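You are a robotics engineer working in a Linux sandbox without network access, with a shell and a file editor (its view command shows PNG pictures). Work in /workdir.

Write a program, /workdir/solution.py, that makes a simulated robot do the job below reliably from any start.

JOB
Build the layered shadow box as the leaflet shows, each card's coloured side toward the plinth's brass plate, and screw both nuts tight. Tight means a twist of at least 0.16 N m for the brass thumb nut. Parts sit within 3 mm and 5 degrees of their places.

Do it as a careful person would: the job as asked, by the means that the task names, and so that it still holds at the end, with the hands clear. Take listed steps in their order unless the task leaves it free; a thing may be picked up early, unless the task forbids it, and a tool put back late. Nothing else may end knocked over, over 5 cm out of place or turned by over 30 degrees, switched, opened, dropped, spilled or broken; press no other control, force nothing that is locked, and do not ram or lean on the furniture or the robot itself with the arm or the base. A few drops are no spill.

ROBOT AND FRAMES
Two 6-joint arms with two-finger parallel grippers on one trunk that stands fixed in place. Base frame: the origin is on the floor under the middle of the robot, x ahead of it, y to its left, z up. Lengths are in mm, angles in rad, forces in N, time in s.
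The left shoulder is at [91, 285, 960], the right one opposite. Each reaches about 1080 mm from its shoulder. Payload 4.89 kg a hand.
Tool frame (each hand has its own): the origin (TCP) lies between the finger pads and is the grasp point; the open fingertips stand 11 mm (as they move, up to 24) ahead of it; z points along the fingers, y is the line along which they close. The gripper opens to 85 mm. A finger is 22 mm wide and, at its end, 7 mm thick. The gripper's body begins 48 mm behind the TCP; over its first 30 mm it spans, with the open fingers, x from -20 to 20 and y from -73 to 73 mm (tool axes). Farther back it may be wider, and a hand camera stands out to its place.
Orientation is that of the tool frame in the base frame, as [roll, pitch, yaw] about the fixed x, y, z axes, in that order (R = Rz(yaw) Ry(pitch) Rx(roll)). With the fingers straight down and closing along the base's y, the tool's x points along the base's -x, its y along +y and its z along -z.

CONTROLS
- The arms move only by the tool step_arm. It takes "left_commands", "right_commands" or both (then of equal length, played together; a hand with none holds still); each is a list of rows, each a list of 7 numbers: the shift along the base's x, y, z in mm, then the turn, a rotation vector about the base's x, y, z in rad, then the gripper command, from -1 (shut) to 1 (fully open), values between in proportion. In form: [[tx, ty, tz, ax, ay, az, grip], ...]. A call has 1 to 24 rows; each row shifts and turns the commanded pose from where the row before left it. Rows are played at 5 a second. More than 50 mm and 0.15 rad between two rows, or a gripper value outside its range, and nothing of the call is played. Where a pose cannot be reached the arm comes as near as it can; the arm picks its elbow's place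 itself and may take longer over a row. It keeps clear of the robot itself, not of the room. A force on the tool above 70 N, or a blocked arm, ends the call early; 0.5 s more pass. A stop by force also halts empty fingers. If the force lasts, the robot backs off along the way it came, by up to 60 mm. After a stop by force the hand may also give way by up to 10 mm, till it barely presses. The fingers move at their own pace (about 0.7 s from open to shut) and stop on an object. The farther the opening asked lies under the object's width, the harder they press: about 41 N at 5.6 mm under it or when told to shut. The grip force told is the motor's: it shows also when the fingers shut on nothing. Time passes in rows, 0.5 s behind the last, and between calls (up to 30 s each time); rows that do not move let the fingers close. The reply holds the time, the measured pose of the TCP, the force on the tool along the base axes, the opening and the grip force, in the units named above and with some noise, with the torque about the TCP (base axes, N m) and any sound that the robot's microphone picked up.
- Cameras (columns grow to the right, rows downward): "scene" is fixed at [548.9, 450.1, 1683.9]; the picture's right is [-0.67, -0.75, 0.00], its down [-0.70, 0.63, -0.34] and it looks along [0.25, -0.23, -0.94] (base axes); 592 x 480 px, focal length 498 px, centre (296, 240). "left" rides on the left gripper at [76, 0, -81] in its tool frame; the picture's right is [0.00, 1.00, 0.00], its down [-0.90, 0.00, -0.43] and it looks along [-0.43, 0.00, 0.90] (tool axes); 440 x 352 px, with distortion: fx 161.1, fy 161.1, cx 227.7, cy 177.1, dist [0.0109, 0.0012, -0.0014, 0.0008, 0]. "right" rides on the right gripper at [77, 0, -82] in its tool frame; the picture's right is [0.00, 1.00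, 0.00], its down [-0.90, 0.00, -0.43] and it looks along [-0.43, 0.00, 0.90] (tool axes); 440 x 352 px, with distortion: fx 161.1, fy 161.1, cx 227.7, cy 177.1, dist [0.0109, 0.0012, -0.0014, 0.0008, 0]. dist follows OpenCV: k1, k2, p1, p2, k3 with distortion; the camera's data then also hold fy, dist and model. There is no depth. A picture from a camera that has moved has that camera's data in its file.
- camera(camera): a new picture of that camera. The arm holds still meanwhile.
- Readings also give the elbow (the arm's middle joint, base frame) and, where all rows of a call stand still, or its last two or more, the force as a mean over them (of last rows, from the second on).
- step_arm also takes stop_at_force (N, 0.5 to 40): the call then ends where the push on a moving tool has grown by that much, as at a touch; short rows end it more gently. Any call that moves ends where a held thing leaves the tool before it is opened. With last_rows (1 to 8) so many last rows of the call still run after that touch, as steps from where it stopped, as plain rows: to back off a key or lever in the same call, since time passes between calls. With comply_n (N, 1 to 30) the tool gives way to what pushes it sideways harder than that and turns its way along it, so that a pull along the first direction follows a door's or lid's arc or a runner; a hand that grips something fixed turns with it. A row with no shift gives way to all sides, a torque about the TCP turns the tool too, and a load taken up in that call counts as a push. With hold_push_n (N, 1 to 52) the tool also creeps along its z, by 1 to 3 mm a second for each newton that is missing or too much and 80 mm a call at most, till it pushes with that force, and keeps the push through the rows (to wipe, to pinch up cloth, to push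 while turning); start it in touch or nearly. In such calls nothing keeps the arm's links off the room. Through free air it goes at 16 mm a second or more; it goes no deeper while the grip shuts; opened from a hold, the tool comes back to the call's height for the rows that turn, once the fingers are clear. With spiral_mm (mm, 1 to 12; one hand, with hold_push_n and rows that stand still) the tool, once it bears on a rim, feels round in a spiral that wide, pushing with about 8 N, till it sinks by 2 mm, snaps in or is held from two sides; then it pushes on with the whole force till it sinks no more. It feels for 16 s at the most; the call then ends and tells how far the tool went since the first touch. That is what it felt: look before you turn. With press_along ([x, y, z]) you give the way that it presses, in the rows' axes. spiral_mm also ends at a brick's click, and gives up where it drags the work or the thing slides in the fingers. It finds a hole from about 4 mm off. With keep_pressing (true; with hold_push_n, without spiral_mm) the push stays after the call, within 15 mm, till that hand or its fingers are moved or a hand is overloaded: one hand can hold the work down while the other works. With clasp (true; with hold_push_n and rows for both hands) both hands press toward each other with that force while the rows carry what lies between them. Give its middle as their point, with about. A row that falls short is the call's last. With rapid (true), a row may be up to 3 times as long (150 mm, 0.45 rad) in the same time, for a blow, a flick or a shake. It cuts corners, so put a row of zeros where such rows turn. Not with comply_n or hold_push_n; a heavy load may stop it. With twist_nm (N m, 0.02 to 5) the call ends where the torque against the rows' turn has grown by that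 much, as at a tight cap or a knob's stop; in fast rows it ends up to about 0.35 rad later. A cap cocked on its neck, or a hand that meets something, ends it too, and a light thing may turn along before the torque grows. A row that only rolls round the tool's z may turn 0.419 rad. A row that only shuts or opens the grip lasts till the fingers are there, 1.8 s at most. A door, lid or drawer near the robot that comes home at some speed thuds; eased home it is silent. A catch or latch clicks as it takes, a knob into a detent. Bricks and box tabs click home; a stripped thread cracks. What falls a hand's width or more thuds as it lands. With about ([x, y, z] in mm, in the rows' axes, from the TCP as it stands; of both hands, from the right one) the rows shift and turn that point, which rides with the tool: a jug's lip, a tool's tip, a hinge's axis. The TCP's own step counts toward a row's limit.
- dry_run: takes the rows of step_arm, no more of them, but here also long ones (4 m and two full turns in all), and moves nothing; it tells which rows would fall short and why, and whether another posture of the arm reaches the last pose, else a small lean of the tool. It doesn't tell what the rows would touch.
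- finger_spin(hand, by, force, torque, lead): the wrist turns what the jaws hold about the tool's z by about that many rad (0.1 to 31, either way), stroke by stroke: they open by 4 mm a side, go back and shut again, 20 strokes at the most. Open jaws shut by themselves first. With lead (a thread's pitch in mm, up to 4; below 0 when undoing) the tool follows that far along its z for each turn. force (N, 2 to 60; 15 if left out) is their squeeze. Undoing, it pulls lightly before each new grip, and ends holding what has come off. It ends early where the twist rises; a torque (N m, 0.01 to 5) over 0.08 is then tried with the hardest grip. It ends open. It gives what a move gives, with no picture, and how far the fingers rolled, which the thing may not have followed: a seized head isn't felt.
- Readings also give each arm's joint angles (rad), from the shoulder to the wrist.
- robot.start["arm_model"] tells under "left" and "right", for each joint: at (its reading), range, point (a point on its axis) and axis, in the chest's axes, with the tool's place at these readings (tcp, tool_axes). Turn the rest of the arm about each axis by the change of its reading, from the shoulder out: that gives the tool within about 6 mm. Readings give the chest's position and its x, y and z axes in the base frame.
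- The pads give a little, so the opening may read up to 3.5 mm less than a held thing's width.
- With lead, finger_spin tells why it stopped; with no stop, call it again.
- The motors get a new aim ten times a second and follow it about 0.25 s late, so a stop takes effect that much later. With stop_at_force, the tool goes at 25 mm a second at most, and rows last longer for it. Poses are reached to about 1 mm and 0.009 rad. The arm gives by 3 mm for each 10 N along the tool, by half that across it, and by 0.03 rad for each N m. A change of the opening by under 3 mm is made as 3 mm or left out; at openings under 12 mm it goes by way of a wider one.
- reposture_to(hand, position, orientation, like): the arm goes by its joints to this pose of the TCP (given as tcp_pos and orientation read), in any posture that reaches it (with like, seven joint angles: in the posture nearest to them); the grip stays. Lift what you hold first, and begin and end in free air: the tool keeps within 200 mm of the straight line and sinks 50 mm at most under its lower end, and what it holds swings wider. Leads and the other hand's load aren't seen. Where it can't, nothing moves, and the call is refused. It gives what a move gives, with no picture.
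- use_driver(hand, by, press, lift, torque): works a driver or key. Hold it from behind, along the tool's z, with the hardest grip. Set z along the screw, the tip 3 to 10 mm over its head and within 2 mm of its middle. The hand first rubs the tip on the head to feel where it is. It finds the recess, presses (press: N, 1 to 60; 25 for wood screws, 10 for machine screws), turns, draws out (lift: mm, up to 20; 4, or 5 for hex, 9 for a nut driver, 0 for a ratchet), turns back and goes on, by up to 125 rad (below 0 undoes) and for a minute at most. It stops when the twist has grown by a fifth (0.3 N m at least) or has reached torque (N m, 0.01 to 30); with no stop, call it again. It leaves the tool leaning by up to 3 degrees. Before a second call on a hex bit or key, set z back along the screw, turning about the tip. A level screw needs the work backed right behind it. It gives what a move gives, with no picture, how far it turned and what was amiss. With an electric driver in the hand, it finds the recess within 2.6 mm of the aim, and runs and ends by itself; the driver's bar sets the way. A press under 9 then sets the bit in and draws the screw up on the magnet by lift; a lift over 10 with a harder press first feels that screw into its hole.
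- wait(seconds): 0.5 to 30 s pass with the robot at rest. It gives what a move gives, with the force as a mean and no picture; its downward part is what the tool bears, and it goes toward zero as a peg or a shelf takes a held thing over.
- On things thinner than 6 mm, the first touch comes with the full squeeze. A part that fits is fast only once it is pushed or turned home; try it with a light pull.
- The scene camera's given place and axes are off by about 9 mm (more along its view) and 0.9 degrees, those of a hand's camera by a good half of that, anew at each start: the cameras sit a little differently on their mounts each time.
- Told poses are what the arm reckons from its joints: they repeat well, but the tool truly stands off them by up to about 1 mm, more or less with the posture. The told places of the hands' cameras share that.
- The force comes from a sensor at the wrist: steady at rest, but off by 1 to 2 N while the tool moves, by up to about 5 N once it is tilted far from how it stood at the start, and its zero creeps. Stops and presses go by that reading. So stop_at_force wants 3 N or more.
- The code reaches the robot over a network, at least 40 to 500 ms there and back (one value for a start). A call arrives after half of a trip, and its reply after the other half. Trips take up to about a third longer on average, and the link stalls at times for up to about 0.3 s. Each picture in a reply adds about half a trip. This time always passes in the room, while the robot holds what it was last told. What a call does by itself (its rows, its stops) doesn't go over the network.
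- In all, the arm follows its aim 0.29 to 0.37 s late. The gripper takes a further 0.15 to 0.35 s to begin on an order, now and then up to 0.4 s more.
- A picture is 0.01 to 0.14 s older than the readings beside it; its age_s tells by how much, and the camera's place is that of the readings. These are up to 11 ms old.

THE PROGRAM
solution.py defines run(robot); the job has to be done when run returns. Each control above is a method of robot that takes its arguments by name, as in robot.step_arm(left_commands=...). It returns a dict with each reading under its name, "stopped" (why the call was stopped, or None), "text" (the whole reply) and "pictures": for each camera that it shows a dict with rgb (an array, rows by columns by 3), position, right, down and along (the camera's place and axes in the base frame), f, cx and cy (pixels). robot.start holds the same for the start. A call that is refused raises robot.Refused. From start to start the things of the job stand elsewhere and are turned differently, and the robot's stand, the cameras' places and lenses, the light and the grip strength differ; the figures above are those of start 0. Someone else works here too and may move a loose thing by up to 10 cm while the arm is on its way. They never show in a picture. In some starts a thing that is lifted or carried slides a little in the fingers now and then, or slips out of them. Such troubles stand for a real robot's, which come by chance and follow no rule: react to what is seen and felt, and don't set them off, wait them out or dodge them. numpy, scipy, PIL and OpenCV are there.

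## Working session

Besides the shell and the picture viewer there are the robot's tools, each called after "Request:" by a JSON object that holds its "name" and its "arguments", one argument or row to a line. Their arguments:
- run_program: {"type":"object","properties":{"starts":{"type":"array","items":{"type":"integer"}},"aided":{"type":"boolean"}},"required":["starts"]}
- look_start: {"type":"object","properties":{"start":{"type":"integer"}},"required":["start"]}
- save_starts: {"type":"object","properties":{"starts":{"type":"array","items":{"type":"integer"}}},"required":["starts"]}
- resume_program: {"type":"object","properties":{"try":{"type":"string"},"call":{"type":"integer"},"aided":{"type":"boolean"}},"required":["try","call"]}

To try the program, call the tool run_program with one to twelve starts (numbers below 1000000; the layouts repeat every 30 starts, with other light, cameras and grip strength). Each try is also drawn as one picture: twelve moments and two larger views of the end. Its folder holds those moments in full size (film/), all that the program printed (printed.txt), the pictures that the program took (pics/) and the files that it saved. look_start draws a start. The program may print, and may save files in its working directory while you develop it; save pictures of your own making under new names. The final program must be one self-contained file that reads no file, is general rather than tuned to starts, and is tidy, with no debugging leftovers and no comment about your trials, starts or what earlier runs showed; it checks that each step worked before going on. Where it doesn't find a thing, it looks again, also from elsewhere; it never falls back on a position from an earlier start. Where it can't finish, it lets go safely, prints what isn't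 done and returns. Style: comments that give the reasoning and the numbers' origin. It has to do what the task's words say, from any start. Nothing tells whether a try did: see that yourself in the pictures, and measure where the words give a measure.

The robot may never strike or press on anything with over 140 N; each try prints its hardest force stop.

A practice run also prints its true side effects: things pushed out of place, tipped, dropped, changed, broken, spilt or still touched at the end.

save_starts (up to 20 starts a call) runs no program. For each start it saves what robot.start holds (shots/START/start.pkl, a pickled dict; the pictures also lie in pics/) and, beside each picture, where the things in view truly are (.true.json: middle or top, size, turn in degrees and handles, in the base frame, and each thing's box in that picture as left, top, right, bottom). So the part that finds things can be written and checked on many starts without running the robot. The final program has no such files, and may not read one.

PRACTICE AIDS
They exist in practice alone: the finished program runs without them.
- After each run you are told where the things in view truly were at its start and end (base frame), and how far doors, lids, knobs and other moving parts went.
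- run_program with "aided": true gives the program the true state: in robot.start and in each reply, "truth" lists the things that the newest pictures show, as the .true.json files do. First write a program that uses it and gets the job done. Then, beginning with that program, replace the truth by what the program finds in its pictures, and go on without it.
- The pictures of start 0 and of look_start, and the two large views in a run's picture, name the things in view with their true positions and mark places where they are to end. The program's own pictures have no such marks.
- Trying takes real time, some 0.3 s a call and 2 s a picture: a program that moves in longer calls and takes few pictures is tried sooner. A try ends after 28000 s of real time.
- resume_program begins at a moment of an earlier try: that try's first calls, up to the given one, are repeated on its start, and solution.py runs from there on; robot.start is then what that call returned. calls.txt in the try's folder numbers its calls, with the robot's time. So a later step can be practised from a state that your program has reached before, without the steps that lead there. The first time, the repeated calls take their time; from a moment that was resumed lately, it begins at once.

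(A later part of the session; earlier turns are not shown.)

```bash
cd /workdir; ls; wc -l src/*.py; diff -rq src /tmp/src_023
```

```text
__pycache__
dev
pics
runs
shots
solution.py
src
start0
   469 src/a_base.py
   641 src/b_sight.py
   498 src/b_vision.py
   852 src/c_job.py
  2460 total
Files src/b_sight.py and /tmp/src_023/b_sight.py differ
```

```bash
cd /workdir; cat src/b_sight.py
```

```text
# ------------------------------------------------------------------------------- looking

# A hand's camera in the tool's frame, and how far it may sit off that (mm and degrees).
CAMERA = shift(76, 0, -81) @ frame(np.zeros(3), (-0.431, 0, 0.902), Y)
MOUNT_SLACK = np.array([5, 5, 10, 0.6, 0.6, 0.6])

# What belongs to the board, in the board's frame: the cards' holders and the walls' pins.
HOLDERS = [(-70, 182), (0, 182), (70, 182), (140, 182), (5, -182), (72, -182), (140, -182)]
PINS = [(-68, -182), (-134, -182)]

# Eye, target and the picture's upward direction for a first round over the board, in its
# frame. They look in from three sides, which is what tells how the camera sits.
ROUND = [((-220, 110, 270), (20, 170, 40), -X), ((-20, 60, 300), (30, 200, 0), Y),
         ((-200, 0, 230), (60, 0, 10), -X), ((-20, -40, 300), (0, -190, 0), -Y),
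         ((-220, -120, 270), (0, -170, 40), -X)]

STANDING = np.array([1, 1, 0, 0, 0, 0.6])       # the ways a thing can move, in mm and degrees
LOOSE = np.array([1, 1, 1, 0.8, 0.8, 0.8])
HALF_TURNS = turn(np.vstack([0 * X, X, Y, Z]), 180)

# The ways a carried part can move between the pads.
IN_HAND = {"wall": (0.4, 1.5, 3, 1, 0.3, 0.3), "card": (1.5, 0.4, 3, 0.3, 2, 0.3),
           "roof": (1.5, 0.4, 3, 0.3, 1, 0.3), "nut": (1, 1, 1, 0, 0, 0)}
PLAY = (0.5, 0.5, 0.5, 0.3, 0.3, 0.3)           # of a wall or the roof on the rods

BORNE_OUT = 0.3         # share of an outline that pictures must bear out; chance gives about 0.1
BRASS_BORNE_OUT = 0.6   # the same for a nut's patch of brass, where a good match gives 0.9


def aim(eye, target, up, above=15):
    """The tool pose that shows the target so many degrees over the picture's middle, where
    the fingers do not cover it."""
    ahead = unit(np.asarray(target, float) - eye)
    return frame(eye, ahead, np.cross(ahead, up)) @ turn(X, -above) @ inv(CAMERA)


def distinct(poses, middle):
    """The first of the poses for each place, to 15 mm, and each rough direction."""
    keys = np.c_[(poses @ shift(middle))[:, :3, 3] / 15, 1.5 * abs(poses[:, :3, 1])]
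    return poses[np.sort(np.unique(np.rint(keys), axis=0, return_index=True)[1])]


class Sight:
    """Finds the things in the hands' pictures and keeps the world's poses up to date."""

    def __init__(self, world):
        self.world = world
        self.cameras = {"left": Camera(), "right": Camera()}
        self.dice = np.random.default_rng(0)
        self.fresh = None           # the thing that was last found from close by

    # -- taking pictures

    def look(self, hand="left"):
        world = self.world
        picture = world.robot.camera(camera=hand)["pictures"][hand]
        arms = Boxes.join([world.left.boxes(), world.right.boxes()])
        return View(picture, self.cameras[hand], Boxes(arms.frames[0], arms.half))

    def look_from(self, pose, hand="left"):
        arm = getattr(self.world, hand)
        arm.travel(pose, None if arm.load else 0.0)
        return self.look(hand)

    def look_at(self, points, blinds, nearest, earlier, fronts=None, hand="left"):
        """A picture from a free place that has most of these points in sight, is close to
        them, and is on another side than the earlier pictures. Flat things are looked at from
        one of their fronts, whose lengths tell how good they are."""
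        arm, target = getattr(self.world, hand), points.mean(0)
        around, steep, far = np.array(list(itertools.product(
            range(0, 360, 30), (15, 35, 55), nearest * np.array([1, 1.3, 1.65, 2.1])))).T
        ways = (turn(Z, around) @ turn(Y, steep))[:, :3, 2]
        eyes = target + far[:, None] * ways
        shown = np.array([(blinds.hit(eye, points - eye) > 0.98).mean() for eye in eyes])
        before = np.array([0 * Z] + [unit(view.pose[:3, 3] - target) for view in earlier])
        merit = shown ** 2 * (0.2 + norm(ways[:, None] - before, axis=2).min(1).clip(0, 0.7)) / far
        if fronts is not None:
            merit *= np.max([ways @ front for front in fronts], axis=0).clip(0, 0.7) ** 3
        ups = turn(Z, np.arange(5, 360, 45))[:, :3, 0]
        poses = np.array([aim(eye, target, up, 22) for eye in eyes for up in ups])
        effort = norm(poses[:, :3, :3] - arm.pose[:3, :3], axis=(1, 2))
        merit = np.repeat(merit, len(ups)) * (1 - 0.07 * effort) * (arm.spare(poses) > 3)
        best = np.argsort(-merit)[:min(300, np.count_nonzero(merit))]
        free = arm.laden(poses[best], 20.0).gap(self.world.obstacles(arm, arm.load)) > 15
        for pose in poses[best[free]][:8]:
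            with contextlib.suppress(NoWay):
                return [self.look_from(pose, hand)]
        return []

    def look_closely(self, thing):
        """Two pictures of the thing from different sides."""
        points, views = carry(thing.pose, OUTLINES[thing.name].point[::3]), []
        back = thing.pose[:3, 1]
        fronts = (-back, 0.7 * back, 0.25 * Z) if thing.kind == "card" else None
        for _ in range(2):
            views += self.look_at(points + Z, self.blinds(thing), 140 if thing.kind == "nut" else 210, views, fronts)
        return views

    # -- matching one thing

    def blinds(self, *without):
        """The boxes of all things but these and what is built on them."""
        gone = [part for thing in without for part in self.world.family(thing)]
        return Boxes.join([thing.boxes for thing in self.world.things if thing not in gone])

    def overlap(self, thing, poses):
        """How deep the thing would sink into others in these poses; pins and rods may be in holes."""
        others = self.blinds(thing)
        stout = others.half[:, :2].max(1) > 3
        return -SOLIDS[thing.kind].at(poses).gap(Boxes(others.frames[stout], others.half[stout]), 0.0)

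    def drawn(self, thing, poses):
        """Whether the leaflet's drawings could pass for the thing in these poses: they have
        edges everywhere, and a card's back and the pane are as pale as the paper."""
        leaflet = self.world.one("leaflet")
        pale = (poses[:, :3, 1] @ leaflet.pose[:3, 2] > 0) | (thing.name == "clear pane")
        return leaflet.boxes.distance((poses @ shift(thing.middle))[:, :3, 3]) < np.where(pale, 35, 6)

    def support(self, things, views):
        """The share of these things' edges in sight that the pictures show, to within half a
        pixel and half a millimetre."""
        scores = [np.zeros(0)]
        for thing, view in itertools.product(things, views):
            blinds = Boxes.join([other.boxes for other in self.world.things if other is not thing])
            edges = view.edges(OUTLINES[thing.name], thing.pose[None], blinds)
            if len(edges.seen):
                offsets, clearness = view.offsets(edges, 1.5)
                leeway = 0.5 * np.hypot(1, view.focal / edges.seen[:, 2])
                scores.append(np.sqrt(clearness) * np.exp(-(offsets / leeway) ** 2))
        scores = np.concatenate(scores)
        return scores.sum() / max(len(scores), 25)

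    def rater(self, thing, views, thinning=1, resting=False):
        """A function that rates poses of the thing. One that is resting has to touch something,
        must not sink into anything, and is more likely upright than not."""
        outline, blinds = OUTLINES[thing.name][::thinning], self.blinds(thing)

        def rate(poses, reach):
            merit = merit_of(views, outline, poses, blinds, reach)
            if resting:
                points = outline.point @ poses[:, :3, :3].transpose(0, 2, 1) + poses[:, None, :3, 3]
                gap = blinds.distance(points.reshape(-1, 3)).reshape(len(poses), -1).min(1)
                loss = 0.5 * np.clip((abs(gap) - 0.7 * reach) / (2 * reach), 0, 1)
                merit -= abs(merit) * (loss + self.drawn(thing, poses) + 0.04 * (1 - poses[:, 2, 2]))
            return merit

        return rate

    def framed_poses(self, thing, views):
        """Poses that put one of the thing's two large faces on edges in these pictures."""
        outline, table, slab = OUTLINES[thing.name], self.world.one("table"), SLABS[thing.kind][0]
        size, poses = np.ptp(carry(inv(slab), outline.point), axis=0), []
        for paint, halves in zip(outline.paint[0], (HALF_TURNS[::2], HALF_TURNS[1::2])):
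            faces = np.concatenate([view.oblongs(view.strokes(paint, thing.place), size[0], size[2])
                                    for view in views])
            faces = faces[(abs(carry(inv(table.pose), faces[:, :3, 3]) - (30, 30, 90)) < (280, 330, 115)).all(1)]
            keys = np.c_[faces[:, :3, 3] / 6, 10 * faces[:, :3, 1], 5 * abs(faces[:, :3, 0])]
            faces = faces[np.unique(np.rint(keys), axis=0, return_index=True)[1]]
            poses.append((faces[:, None] @ halves).reshape(-1, 4, 4) @ inv(slab))
        return np.concatenate(poses)

    def toppled_poses(self, thing, count=50000):
        """Random poses for the thing toppled near its last place, with its lowest corner on the
        board or on something low. They catch a pale card whose edges are too faint to trace."""
        dice, (slab, size) = self.dice, SLABS[thing.kind]
        spread = dice.choice((0.3, 1.0), (2, count, 1))
        poses = (shift(spread[0] * dice.normal(0, (45, 45, 0), (count, 3))) @ thing.pose @ slab
                 @ turn(spread[1] * dice.normal(0, (0, 12, 15), (count, 3))) @ turn(X, dice.uniform(-110, 110, count)))
        foot = self.world.one("board").place[2] + spread[1, :, 0] * dice.uniform(0, 20, count)
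        poses[:, 2, 3] = foot + abs(poses[:, 2, :3]) @ size / 2
        return poses @ inv(slab)

    def fallen_poses(self, thing, views):
        """Some quite different poses in which the thing may lie, by the newest pictures."""
        rate, best = self.rater(thing, views, 1 + len(OUTLINES[thing.name].point) // 40), []
        for poses in (self.framed_poses(thing, views[-3:]), self.toppled_poses(thing)):
            found = []
            for k in range(0, len(poses), 2000):
                some = poses[k:k + 2000]
                some = some[(self.overlap(thing, some) < 15) & ~self.drawn(thing, some)]
                found += zip(rate(some, 3.5), some)
            best += [pose for _, pose in sorted(found, key=first, reverse=True)[:30]]
        return distinct(climb(rate, np.array(best), 5 * LOOSE, thing.middle, self.dice), thing.middle)[:10]

    def rough_poses(self, thing, views, upright):
        """Some quite different poses that put the thing where the views agree on its colour.

        Each 5 mm cell over the table gets the share of views that show the colour there. A
        pose is good if cells just inside its edges have a high share and those outside a low one.
        """
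        if thing.kind == "nut":
            return self.brass_spots(thing, views)
        if not upright:
            return self.fallen_poses(thing, views)
        outline, blinds, dice = OUTLINES[thing.name], self.blinds(thing), self.dice
        shape = np.array([124, 128, 36])
        corner = self.world.one("table").place + (-210, -290, 0)
        cells = corner + 5.0 * np.indices(shape).reshape(3, -1).T
        votes, seen_by = np.zeros((2, len(cells)))
        for view in views:
            seen = carry(inv(view.pose), cells)
            shown = view.shows(seen, blinds)
            votes[shown] += likeness(view.colours(view.project(seen[shown])), lit(outline.paint[0, 0], 0.5))
            seen_by += shown
        share = votes / (seen_by + 0.7)
        spans = outline.span.reshape(-1, 3)
        odds = norm(spans, axis=1).clip(0, 10)
        some = dice.choice(len(spans), 70, p=odds / odds.sum())
        probes = np.vstack([outline.point[some // 2] + way * unit(spans[some]) for way in (4, -7)])

        def rate(poses, _):
            points = probes @ poses[:, :3, :3].transpose(0, 2, 1) + (poses[:, None, :3, 3] - corner)
            index = np.clip(np.rint(points / 5).astype(int), 0, shape - 1)
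            values = share.reshape(shape)[index[..., 0], index[..., 1], index[..., 2]]
            return values[:, :70].sum(1) - 0.6 * values[:, 70:].sum(1)

        count = 40000
        poses = turn(Z, dice.uniform(0, 360, count))
        # What lies loose has something under it, which rules out most of the cells.
        odds = share ** 4 * (abs(blinds.distance(cells)) < 130) + 1e-9
        anchors = np.einsum("nij,nj->ni", poses[:, :3, :3], dice.choice(probes[:70], count))
        poses[:, :3, 3] = dice.choice(cells, count, p=odds / odds.sum()) - anchors
        poses[:, 2, 3] = self.world.one("board").place[2]
        poses = distinct(poses[np.argsort(-rate(poses, 0))[:3000]], thing.middle)[:200]
        poses = climb(rate, poses, 12 * STANDING, thing.middle, dice)
        return distinct(poses[self.overlap(thing, poses) < 15], thing.middle)[:16]

    def match(self, thing, views, poses, upright):
        """Match the thing from these rough poses; returns whether the pictures bear it out.

        The best matches are compared with their half turns, which look much alike.
        """
        if not len(poses):
            return False
        if thing.kind == "nut":
            return self.match_nut(thing, views, poses)
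        slack = 8 * (STANDING if upright else LOOSE)
        rate = self.rater(thing, views, 1 + len(OUTLINES[thing.name].point) // 100, not upright)
        best = climb(rate, poses, slack, thing.middle, self.dice)[:2, None]
        turns = shift(thing.middle) @ (HALF_TURNS[::3] if upright else HALF_TURNS) @ shift(-thing.middle)
        poses = climb(self.rater(thing, views, 1, not upright), (best @ turns).reshape(-1, 4, 4),
                      slack / 3, thing.middle, self.dice)
        if thing.kind == "plinth":      # its outline does not tell front from back
            poses = poses @ HALF_TURNS[3 * (poses[:, :3, 0] @ thing.pose[:3, 0] < 0)]
        if not self.refit(thing, views, slack / 3, poses):
            return False
        if not upright:
            self.set_level(thing, views)
        return self.overlap(thing, thing.pose[None])[0] < 8 and not self.drawn(thing, thing.pose[None])[0]

    def set_level(self, thing, views):
        """A thing that nearly stands on the board or the table does stand on it."""
        board = self.world.one("board")
        on_board = (abs(carry(inv(board.pose), thing.place)[:2]) < SOLIDS["board"].half[0, :2]).all()
        floor = (board if on_board else self.world.one("table")).place[2]
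        if tilt_of(thing.pose) < 1.5 and abs(thing.place[2] - floor) < 4:
            middle = carry(thing.pose, thing.middle)
            thing.pose = frame((*middle[:2], floor), Z, thing.pose[:3, 0])
            fit(views, [thing], {(thing,): 3 * STANDING}, self.world.things, (2, 1.5))

    # -- matching a nut

    def yellow(self, nut):
        """The boxes of what could pass for this nut: the leaflet has brass in its drawings."""
        world = self.world
        return Boxes.join([Boxes.of((-37, 37, -64, -61, 2, 18)).at(world.one("plinth").pose)] + [
            Boxes(thing.boxes.frames, thing.boxes.half + 1.5) for thing in world.things
< truncated lines 270-377 >
...lf.blinds(world.one("board")))[0] > 0

    def balance(self, views):
        """Take the camera's colour cast and brightness from the lit parts of the board."""
        board = self.world.one("board")
        blinds = self.blinds(board)
        colours = [view.beside(view.edges(OUTLINES["board"], board.pose[None], blinds), 6)[0] for view in views]
        views[0].camera.white = views[0].camera.white * np.percentile(np.vstack(colours), 65, axis=0)

    def adjust(self, views, things, reaches):
        """Fit the camera's seat and these things to the pictures, all together."""
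        world = self.world
        loose = {(views[0].camera,): MOUNT_SLACK,
                 (world.one("board"), *world.all("holder"), *world.all("pin"), *world.all("card")): 8 * STANDING,
                 (world.one("table"), world.one("leaflet")): 8 * STANDING}
        for thing in things:
            if thing.kind in ("plinth", "roof", "wall", "card"):
                loose[thing,] = (4, 0, 0, 0, 0, 0) if thing.kind == "card" else 4 * STANDING
        fit(views, things, loose, world.things, reaches)

    def calibrate(self):
        """Find the board and how the left camera sits; returns the pictures taken for it."""
        world, camera = self.world, self.cameras["left"]
        for y in (300, 180, 380):
            views = [self.look_from(aim(np.array([570.0, y, 1160]), (800, y, 750), -X))]
            if not self.find_board(views[0]):
                continue
            board = world.one("board").pose
            views += [self.look_from(aim(carry(board, eye), carry(board, target), up))
                      for eye, target, up in ROUND]
            # A fit that took wrong edges for the board's is begun anew from another guess.
            for _ in range(6):
                self.balance(views[:1])
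                self.adjust(views, world.things[:3], (12, 10, 8, 6, 4, 3))
                self.balance(views)
                if self.support(world.things[:1], views) > 0.45:
                    return views
                camera.pose = nudge(MOUNT_SLACK * self.dice.normal(size=6))
                self.find_board(views[0])
        raise GiveUp("the board is not in sight")

    def sort_cards(self, views):
        """Tell which card stands in which holder, and which way it faces."""
        cards = self.world.all("card")
        poses = np.array([[card.pose @ half @ shift(along * X) for half in HALF_TURNS[::3]
                           for along in range(-12, 13, 4)] for card in cards])
        merit = np.array([[merit_of(views, OUTLINES[name], row, blinds) for name in LAYERS]
                          for row, blinds in zip(poses, map(self.blinds, cards))])
        for slot, layer in zip(*linear_sum_assignment(-merit.max(2))):
            cards[layer].pose = poses[slot, merit[slot, layer].argmax()]

    def face_plinth(self, views):
        """Turn the plinth's frame so that its -y face is the one with the brass plate."""
        plinth = self.world.one("plinth")
        plate = np.array([(x, -63, z) for x in range(-28, 29, 4) for z in (8, 12)])
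        blinds, views = self.blinds(plinth), list(views)
        for attempt in range(5):
            votes = 0.0
            for view, (sign, half) in itertools.product(views, zip((1, -1), HALF_TURNS[::3])):
                seen = carry(inv(view.pose) @ plinth.pose @ half, plate)
                squarely = unit(carry(inv(plinth.pose @ half), view.pose[:3, 3]) - plate[0])[1] < -0.4
                colours = view.colours(view.project(seen[view.shows(seen, blinds) & squarely]))
                # Blue over green is about 0.5 in brass and 0.85 in walnut.
                votes += sign * np.clip((0.72 - colours[:, 2] / colours[:, 1]) / 0.1, -1, 1).sum()
            if abs(votes) > 15:
                plinth.pose = plinth.pose @ HALF_TURNS[0 if votes > 0 else 3]
                return
            side = plinth.pose @ HALF_TURNS[3 * (attempt % 2)]
            views += self.look_at(carry(side, plate - 2 * Y), self.blinds(), 200, views[-2:], [-side[:3, 1]])
        raise GiveUp("the plinth's brass plate is not in sight")

    def survey(self):
        """Find everything. Each thing found tells what hides what, so the large ones go first."""
        world = self.world
        views = self.calibrate()
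        self.sort_cards(views)
        known, middle, options = world.things, world.one("board").pose, []
        # The plinth and the roof can pass for each other, so either is tried first.
        for kinds in itertools.permutations(("plinth", "roof")):
            world.things = list(known)
            for thing in (Thing(kind, kind, middle) for kind in kinds):
                if self.match(thing, views, self.rough_poses(thing, views, True), True):
                    world.things.append(thing)
            options.append((sum(self.support([thing], views) for thing in world.things[len(known):]),
                            world.things))
        world.things = max(options, key=first)[1]
        for kind in [kind for kind in ("plinth", "roof") if not world.all(kind)] + ["wall", "wall"]:
            thing = Thing(kind, kind, middle)
            if not (self.match(thing, views, self.rough_poses(thing, views, True), True)
                    or self.hunt(thing, views, True)):
                raise GiveUp(f"the {kind} is nowhere to be seen")
            world.things.append(thing)
        self.adjust(views, world.things, (3, 2, 1.5, 1.5))
        self.face_plinth(views)
        self.find_nuts(views, 3)        # one that hides behind a card shows once the cards are in

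    # -- keeping track

    def watch(self):
        """A picture of the box from the front, by the right camera."""
        helper, place = self.world.right, self.world.one("plinth").place
        # Held upright, the camera would bring the wrist's last joint to its end.
        post = aim(place + (-320, -110, 190), place + (0, 0, 130), Z + 0.8 * Y, 20)
        if norm(between(helper.pose, post)[0]) > 15:
            helper.travel(post)
        return self.look("right")

    def calibrate_right(self, views):
        """Find how the right camera sat for these pictures, by what the left one has found."""
        world, camera = self.world, views[0].camera
        white, fits = camera.white, []
        things = [thing for thing in world.things if thing.kind != "nut" and thing is not world.left.load]
        for guess in range(5):
            camera.pose, camera.white = nudge(min(guess, 1) * MOUNT_SLACK * self.dice.normal(size=6)), white
            self.balance(views)
            fit(views, things, {(camera,): MOUNT_SLACK}, world.things, (8, 6, 4, 3, 2, 1.5))
            self.balance(views)
            fits.append((self.support(things, views), camera.pose, camera.white))
        _, camera.pose, camera.white = max(fits, key=first)

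    def views_of(self, part):
        """The left camera has a card edge-on, and the roof hides the box from it."""
        return [self.watch(), self.look()] if part.kind in ("card", "roof") else [self.look()]

    def landmarks(self, thing):
        """The thing, and of the box on a plinth what has clear edges: the cards stand in shade."""
        return [part for part in self.world.family(thing) if part is thing or part.kind in ("wall", "roof")]

    def refit(self, part, views, slack, starts, reaches=(3, 2, 1.5, 1.5)):
        """Fit the part from each of these poses, the likeliest first, and keep the best fit if
        the pictures bear it out; returns whether they do. A built part is fitted with the plinth."""
        world = self.world
        if part.kind == "nut":
            brass = self.brass_around(part, views, starts[len(starts) // 2])
            best = climb(brass.rate, starts, np.array(slack), part.middle, self.dice)[0]
            found = brass.support(best) > BRASS_BORNE_OUT
            part.pose = best if found else part.pose
            return found
        base = world.one("plinth") if part in world.built else part
        things, marks = world.family(base), list(dict.fromkeys([part, *self.landmarks(base)]))
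        loose = {(mark,): PLAY for mark in marks if mark is not base}
        loose.update({tuple(things): 2 * STANDING, tuple(world.family(part)): slack})

        def restore(poses):
            for thing, pose in zip(things, poses):
                thing.pose = pose

        def verdict():
            # Among many look-alike edges, a match off the likeliest pose has to be clearly better.
            support = self.support(self.landmarks(part), views)
            moved = norm(carry(part.pose, part.middle) - carry(starts[0], part.middle))
            return support - 0.07 * np.clip(moved / 2.5 - 1, 0, 1), support, [thing.pose for thing in things]

        begun = [thing.pose for thing in things]
        world.put(part, starts[0])
        fits = [verdict()]
        for start in starts:
            restore(begun)
            world.put(part, start)
            fit(views, marks, loose, world.things, reaches)
            fits.append(verdict())
        _, support, poses = max(fits, key=first)
        restore(poses if support > BORNE_OUT else begun)
        return support > BORNE_OUT

    def rivals(self, thing, views):
        """Poses to compare with the thing's. A card may lean either way in its holder, a wall
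        looks much the same when turned round, and a plinth or roof that has been pushed along
        its own edges still matches in part."""
        if thing.kind == "card":
            return frame(thing.place, Z, thing.pose[:3, 0]) @ turn(X, (-4, 4))
        if thing.kind == "wall":
            return [thing.pose @ shift(thing.middle) @ HALF_TURNS[3] @ shift(-thing.middle)]
        if thing.kind not in ("plinth", "roof"):
            return []
        top = next((part for part in self.world.family(thing) if part.kind == "roof"), thing)
        rate = self.rater(top, views, 1 + len(OUTLINES[top.name].point) // 100)
        twists = self.dice.uniform(-1, 1, (600, 6)) * (1, 1, 0, 0, 0, 0.3) * (self.dice.random((600, 6)) < 0.7)
        starts = top.pose @ nudge(twists * self.dice.choice((15, 50), (600, 1)))
        best = climb(rate, starts[np.argsort(-rate(starts, 4.0))[:8]], 4 * STANDING, top.middle, self.dice)
        return best[:2] @ inv(top.pose) @ thing.pose

    def still_there(self, thing, views):
        """Follow a shift of the thing; returns whether it is in sight near where it was."""
        # A card's foot stays in its holder, but it may lean by 4 degrees.
        slack = (1, 0.5, 0, 1.5, 0, 0.3) if thing.kind == "card" else 2.5 * STANDING
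        starts = np.array([thing.pose, *self.rivals(thing, views)])
        return self.refit(thing, views, slack, starts, (5, 3, 2, 1.5, 1.5))

    def confirm(self, thing):
        """Look once more before the fingers go down; returns whether they may.

        The view from just over the fingers may be poor. So a thing that has only now been found
        from close by is trusted: the fingers will feel if it is gone.
        """
        thing = self.world.one("plinth") if thing in self.world.built else thing
        fresh, self.fresh, before = self.fresh, None, thing.pose
        if self.still_there(thing, [self.look()]):
            return max(map(norm, between(before, thing.pose))) < 8
        return thing is fresh

    def find_again(self, thing, *guesses):
        """Look closely at each of the poses that the thing may have, and failing that hunt for it."""
        views, self.fresh = [], thing
        for pose in guesses:
            self.world.put(thing, pose)
            close = self.look_closely(thing)
            views += close
            lying = thing.kind == "nut" or self.world.astray(thing)
            if self.match(thing, close, pose[None], False) if lying else self.still_there(thing, close):
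                return
        if len(self.world.family(thing)) > 1:
            # The box cannot have gone far, and the fingers will feel if it is not where it was.
            self.hunt(thing, views, True, [thing.pose], patience=2)
        elif not self.hunt(thing, views, thing.kind == "plinth", guesses):
            raise GiveUp(f"the {thing.name} is nowhere to be seen")

    def measure_hold(self):
        """See with the right camera how a part sits in the left hand, whichever way that is."""
        arm, views = self.world.left, []
        part = arm.load
        points = carry(part.pose, OUTLINES[part.name].point[::3])
        face = -(part.pose @ SLABS[part.kind][0])[:3, 1]
        fingers = gripper_boxes(arm.opening).at(arm.pose)
        for _ in range(2):
            views += self.look_at(points, Boxes.join([self.blinds(part), fingers]), 230, views,
                                  [face * np.sign(face[2] + 0.6)], "right")
        if not views:
            raise NoWay("the right camera has no place to look from")
        # The arm's small errors differ from those at its post, so these pictures get their own fit.
        views[0].camera = views[-1].camera = Camera()
        self.calibrate_right(views)
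        tips = arm.pose @ shift(fingertip(0) * Z)
        swung = tips @ turn(Y, np.arange(-40, 41, 8)) @ inv(tips) @ part.pose
        if not self.match(part, views, swung, False):
            part.pose = arm.pose @ arm.hold
            raise Trouble(f"it cannot be seen how the {part.name} sits in the fingers")
        holds = inv(arm.pose) @ part.pose[None]
        if part.name in ("clear pane", "roof"):     # their outlines are the same after any half turn
            holds = holds @ shift(part.middle) @ HALF_TURNS @ shift(-part.middle)
        arm.hold = holds[np.argmin(norm((holds - arm.hold)[:, :3, :3], axis=(1, 2)))]
        part.pose = arm.pose @ arm.hold

    def check_load(self):
        """See how far the load has slid in the fingers, and where the plinth stands; returns
        whether the plinth is in sight."""
        arm = self.world.left
        load, views = arm.load, self.views_of(arm.load)
        slides = shift(0, 0, -np.arange(0, 4 if load.kind == "nut" else 16, 4))
        slid = np.array([load.pose, *(slides @ arm.pose @ arm.first_hold)])
        in_sight = self.still_there(self.world.one("plinth"), views)
        if self.refit(load, views, IN_HAND[load.kind], slid):
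            arm.hold = inv(arm.pose) @ load.pose
        return in_sight

    def height_over_seat(self, part, seat):
        """Note the part as built; returns how high it looks to stand over its seat, or infinity
        if it is not seen there."""
        world, plinth = self.world, self.world.one("plinth")
        world.built[part], part.pose = seat, plinth.pose @ seat
        starts = shift(0, 0, np.arange(0, 25, 5)) @ part.pose
        found = self.refit(part, self.views_of(part), (0.5, 0.5, 3, 0.7, 0.7, 0.3), starts)
        height = part.place[2] - (plinth.pose @ seat)[2, 3]
        world.put(plinth, plinth.pose)
        return height if found else np.inf
```

```bash
cd /workdir; sed -n 268,380p src/b_sight.py
```

```text
        return Boxes.join([Boxes.of((-37, 37, -64, -61, 2, 18)).at(world.one("plinth").pose)] + [
            Boxes(thing.boxes.frames, thing.boxes.half + 1.5) for thing in world.things
            if thing.name in ("nut", "yellow card", "leaflet") and thing is not nut])

    def brass_around(self, nut, views, pose):
        return Brass(views, carry(pose, nut.middle), self.blinds(nut), self.yellow(nut))

    def brass_spots(self, nut, views):
        """Upright poses for the nut on what lies behind each brass patch in the pictures."""
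        blinds, yellow, spots = self.blinds(nut), self.yellow(nut), [np.zeros((0, 4))]
        for view in views:
            _, _, sizes, middles = cv2.connectedComponentsWithStats(np.uint8(brass_shares(view) > 0.5))
            eye, rays = view.pose[:3, 3], view.rays(middles[1:])
            depth = blinds.hit(eye, rays).clip(0, 1000)
            area = sizes[1:, cv2.CC_STAT_AREA] * (depth / view.focal) ** 2      # all of it has 300 to 600
            good = (area > 60) & (area < 1500) & (depth < 700) & (rays[:, 2] < -0.2)
            good &= np.minimum(yellow.hit(eye, rays) - 5, view.blinds.hit(eye, rays)) > depth
            heads = eye + (depth + NUT_HEAD / rays[:, 2])[:, None] * rays
            spots.append(np.c_[heads - NUT_HEAD * Z, abs(area - 550)][good])
        spots = np.vstack(spots)
        return distinct(shift(spots[np.argsort(spots[:, 3]), :3]), nut.middle)

    def match_nut(self, nut, views, poses):
        """Rest the nut upright at each of these places, and at the best one in all stances."""
        def rest(near, stances, slack):
            brass = self.brass_around(nut, views, near)
            ground = Ground(brass.place, self.blinds(nut))

            def rate(poses, _=None):
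                merit = brass.rate(ground.rest(poses))
                return merit - abs(merit) * (0.1 * ground.wobble(poses) + 0.03 * (1 - poses[:, 2, 2]))

            poses = shift(brass.place) @ stances @ shift(-nut.middle)
            best = ground.rest(climb(rate, poses, slack, nut.middle, self.dice, 100)[:1])
            return rate(best)[0], brass.support(best[0]), best[0]

        upright = np.eye(4)[None]
        near = max((rest(pose, upright, 5 * STANDING) for pose in poses[:12]), key=first)[2]
        # On level ground it can also lean on its collar, lie on its side or lie on its head.
        stances = turn(Z, np.arange(0, 850, 45)[:17]) @ turn(Y, np.repeat((40, 90, 180), (8, 8, 1)))
        standing, askew = rest(near, upright, 2 * STANDING), rest(near, stances, np.array([3, 3, 3, 15, 15, 0]))
        # A little tilt always fits a little better, as it makes up for small errors.
        _, support, nut.pose = askew if tilt_of(askew[2]) > 12 and askew[0] > 1.02 * standing[0] else standing
        return support > BRASS_BORNE_OUT

    # -- searching

    def hunt(self, thing, views, upright, guesses=(), patience=12):
        """Search these pictures for the thing, and then more of them, each of the place nearest
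        to its last one that has not been seen from two sides yet. Returns whether it is found."""
        world, blinds = self.world, self.blinds(thing)
        grid = np.array(list(itertools.product(range(-190, 280, 20), range(-270, 340, 20), [18])))
        spots = carry(world.one("table").pose, grid)
        spots = spots[(blinds.distance(spots) > 8) & np.isinf(blinds.hit(spots, 0 * spots + Z))]
        last, views = thing.pose, list(views)
        for left in range(patience, -1, -1):
            poses = np.array([*guesses, *self.rough_poses(thing, views, upright)] if len(views) > 1 else [])
            if self.match(thing, views, poses, upright):
                close = self.look_closely(thing)
                if self.match(thing, close, thing.pose[None], upright):
                    return True
                views += close
            world.put(thing, last)
            looks = sum((view.shows(carry(inv(view.pose), spots), blinds) for view in views), 0 * spots[:, 0])
            open_spots = spots[looks < 2]
            if not len(open_spots):
                views, open_spots = [], spots
            apart = norm(open_spots[:, None] - open_spots, axis=2) < 100
            focus = np.argmax(np.sqrt(apart.sum(1)) / (100 + norm(open_spots - thing.place, axis=1)))
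            # A large part that is lost may stick up anywhere, so the hand keeps its distance.
            nearest = 220 if thing.kind == "nut" else 320
            views += self.look_at(open_spots[apart[focus]], blinds, nearest, views[-2:]) if left else []
            spots = spots[norm(spots - open_spots[focus], axis=1) > 30]
        return False

    def find_nuts(self, views, patience):
        """Look for the nuts that have not been found yet."""
        world = self.world
        while len(world.all("nut")) < 2:
            nut = Thing("nut", "nut", world.one("board").pose)
            if not self.hunt(nut, views, False, patience=patience):
                return
            world.things.append(nut)

    # -- the first look round

    def find_board(self, view):
        """The board lies on a table about 740 high, somewhere before the left arm. What stands
        on it is not known yet and hides much of its edge, so the table's edge is matched too."""
        world = self.world
        world.things = []
        outline = OUTLINES["board"] + OUTLINES["table"]
        outline.point[len(OUTLINES["board"].point):, 2] -= BOARD_THICKNESS
        nothing = self.blinds()

        def rate(poses, reach):
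            return evidence([view], outline, poses, nothing, reach)[0]

        x, y, yaw = self.dice.uniform((650, 50, -20), (950, 500, 20), (4000, 3)).T
        poses = shift(x, y, 740 + BOARD_THICKNESS) @ turn(Z, yaw)
        poses = poses[np.argsort(-rate(poses, 8.0))[:20]]
        board = climb(rate, poses, np.array([20, 20, 0, 0, 0, 3]), 0 * Z, self.dice)[0]
        holders = [board @ shift(x, y, 0) @ turn(Z, 90) for x, y in HOLDERS]
        world.things = [
            Thing("board", "board", board), Thing("table", "table", board @ shift(-BOARD_THICKNESS * Z)),
            Thing("leaflet", "leaflet", board @ shift(188.5, 0, -BOARD_THICKNESS) @ turn(Y, -60)),
            *(Thing("holder", "holder", pose) for pose in holders),
            *(Thing("pin", "pin", board @ shift(x, y, 0)) for x, y in PINS),
            *(Thing(name, "card", pose) for name, pose in zip(LAYERS, holders))]
        return merit_of([view], OUTLINES["board"], board[None], self.blinds(world.one("board")))[0] > 0

    def balance(self, views):
        """Take the camera's colour cast and brightness from the lit parts of the board."""
```

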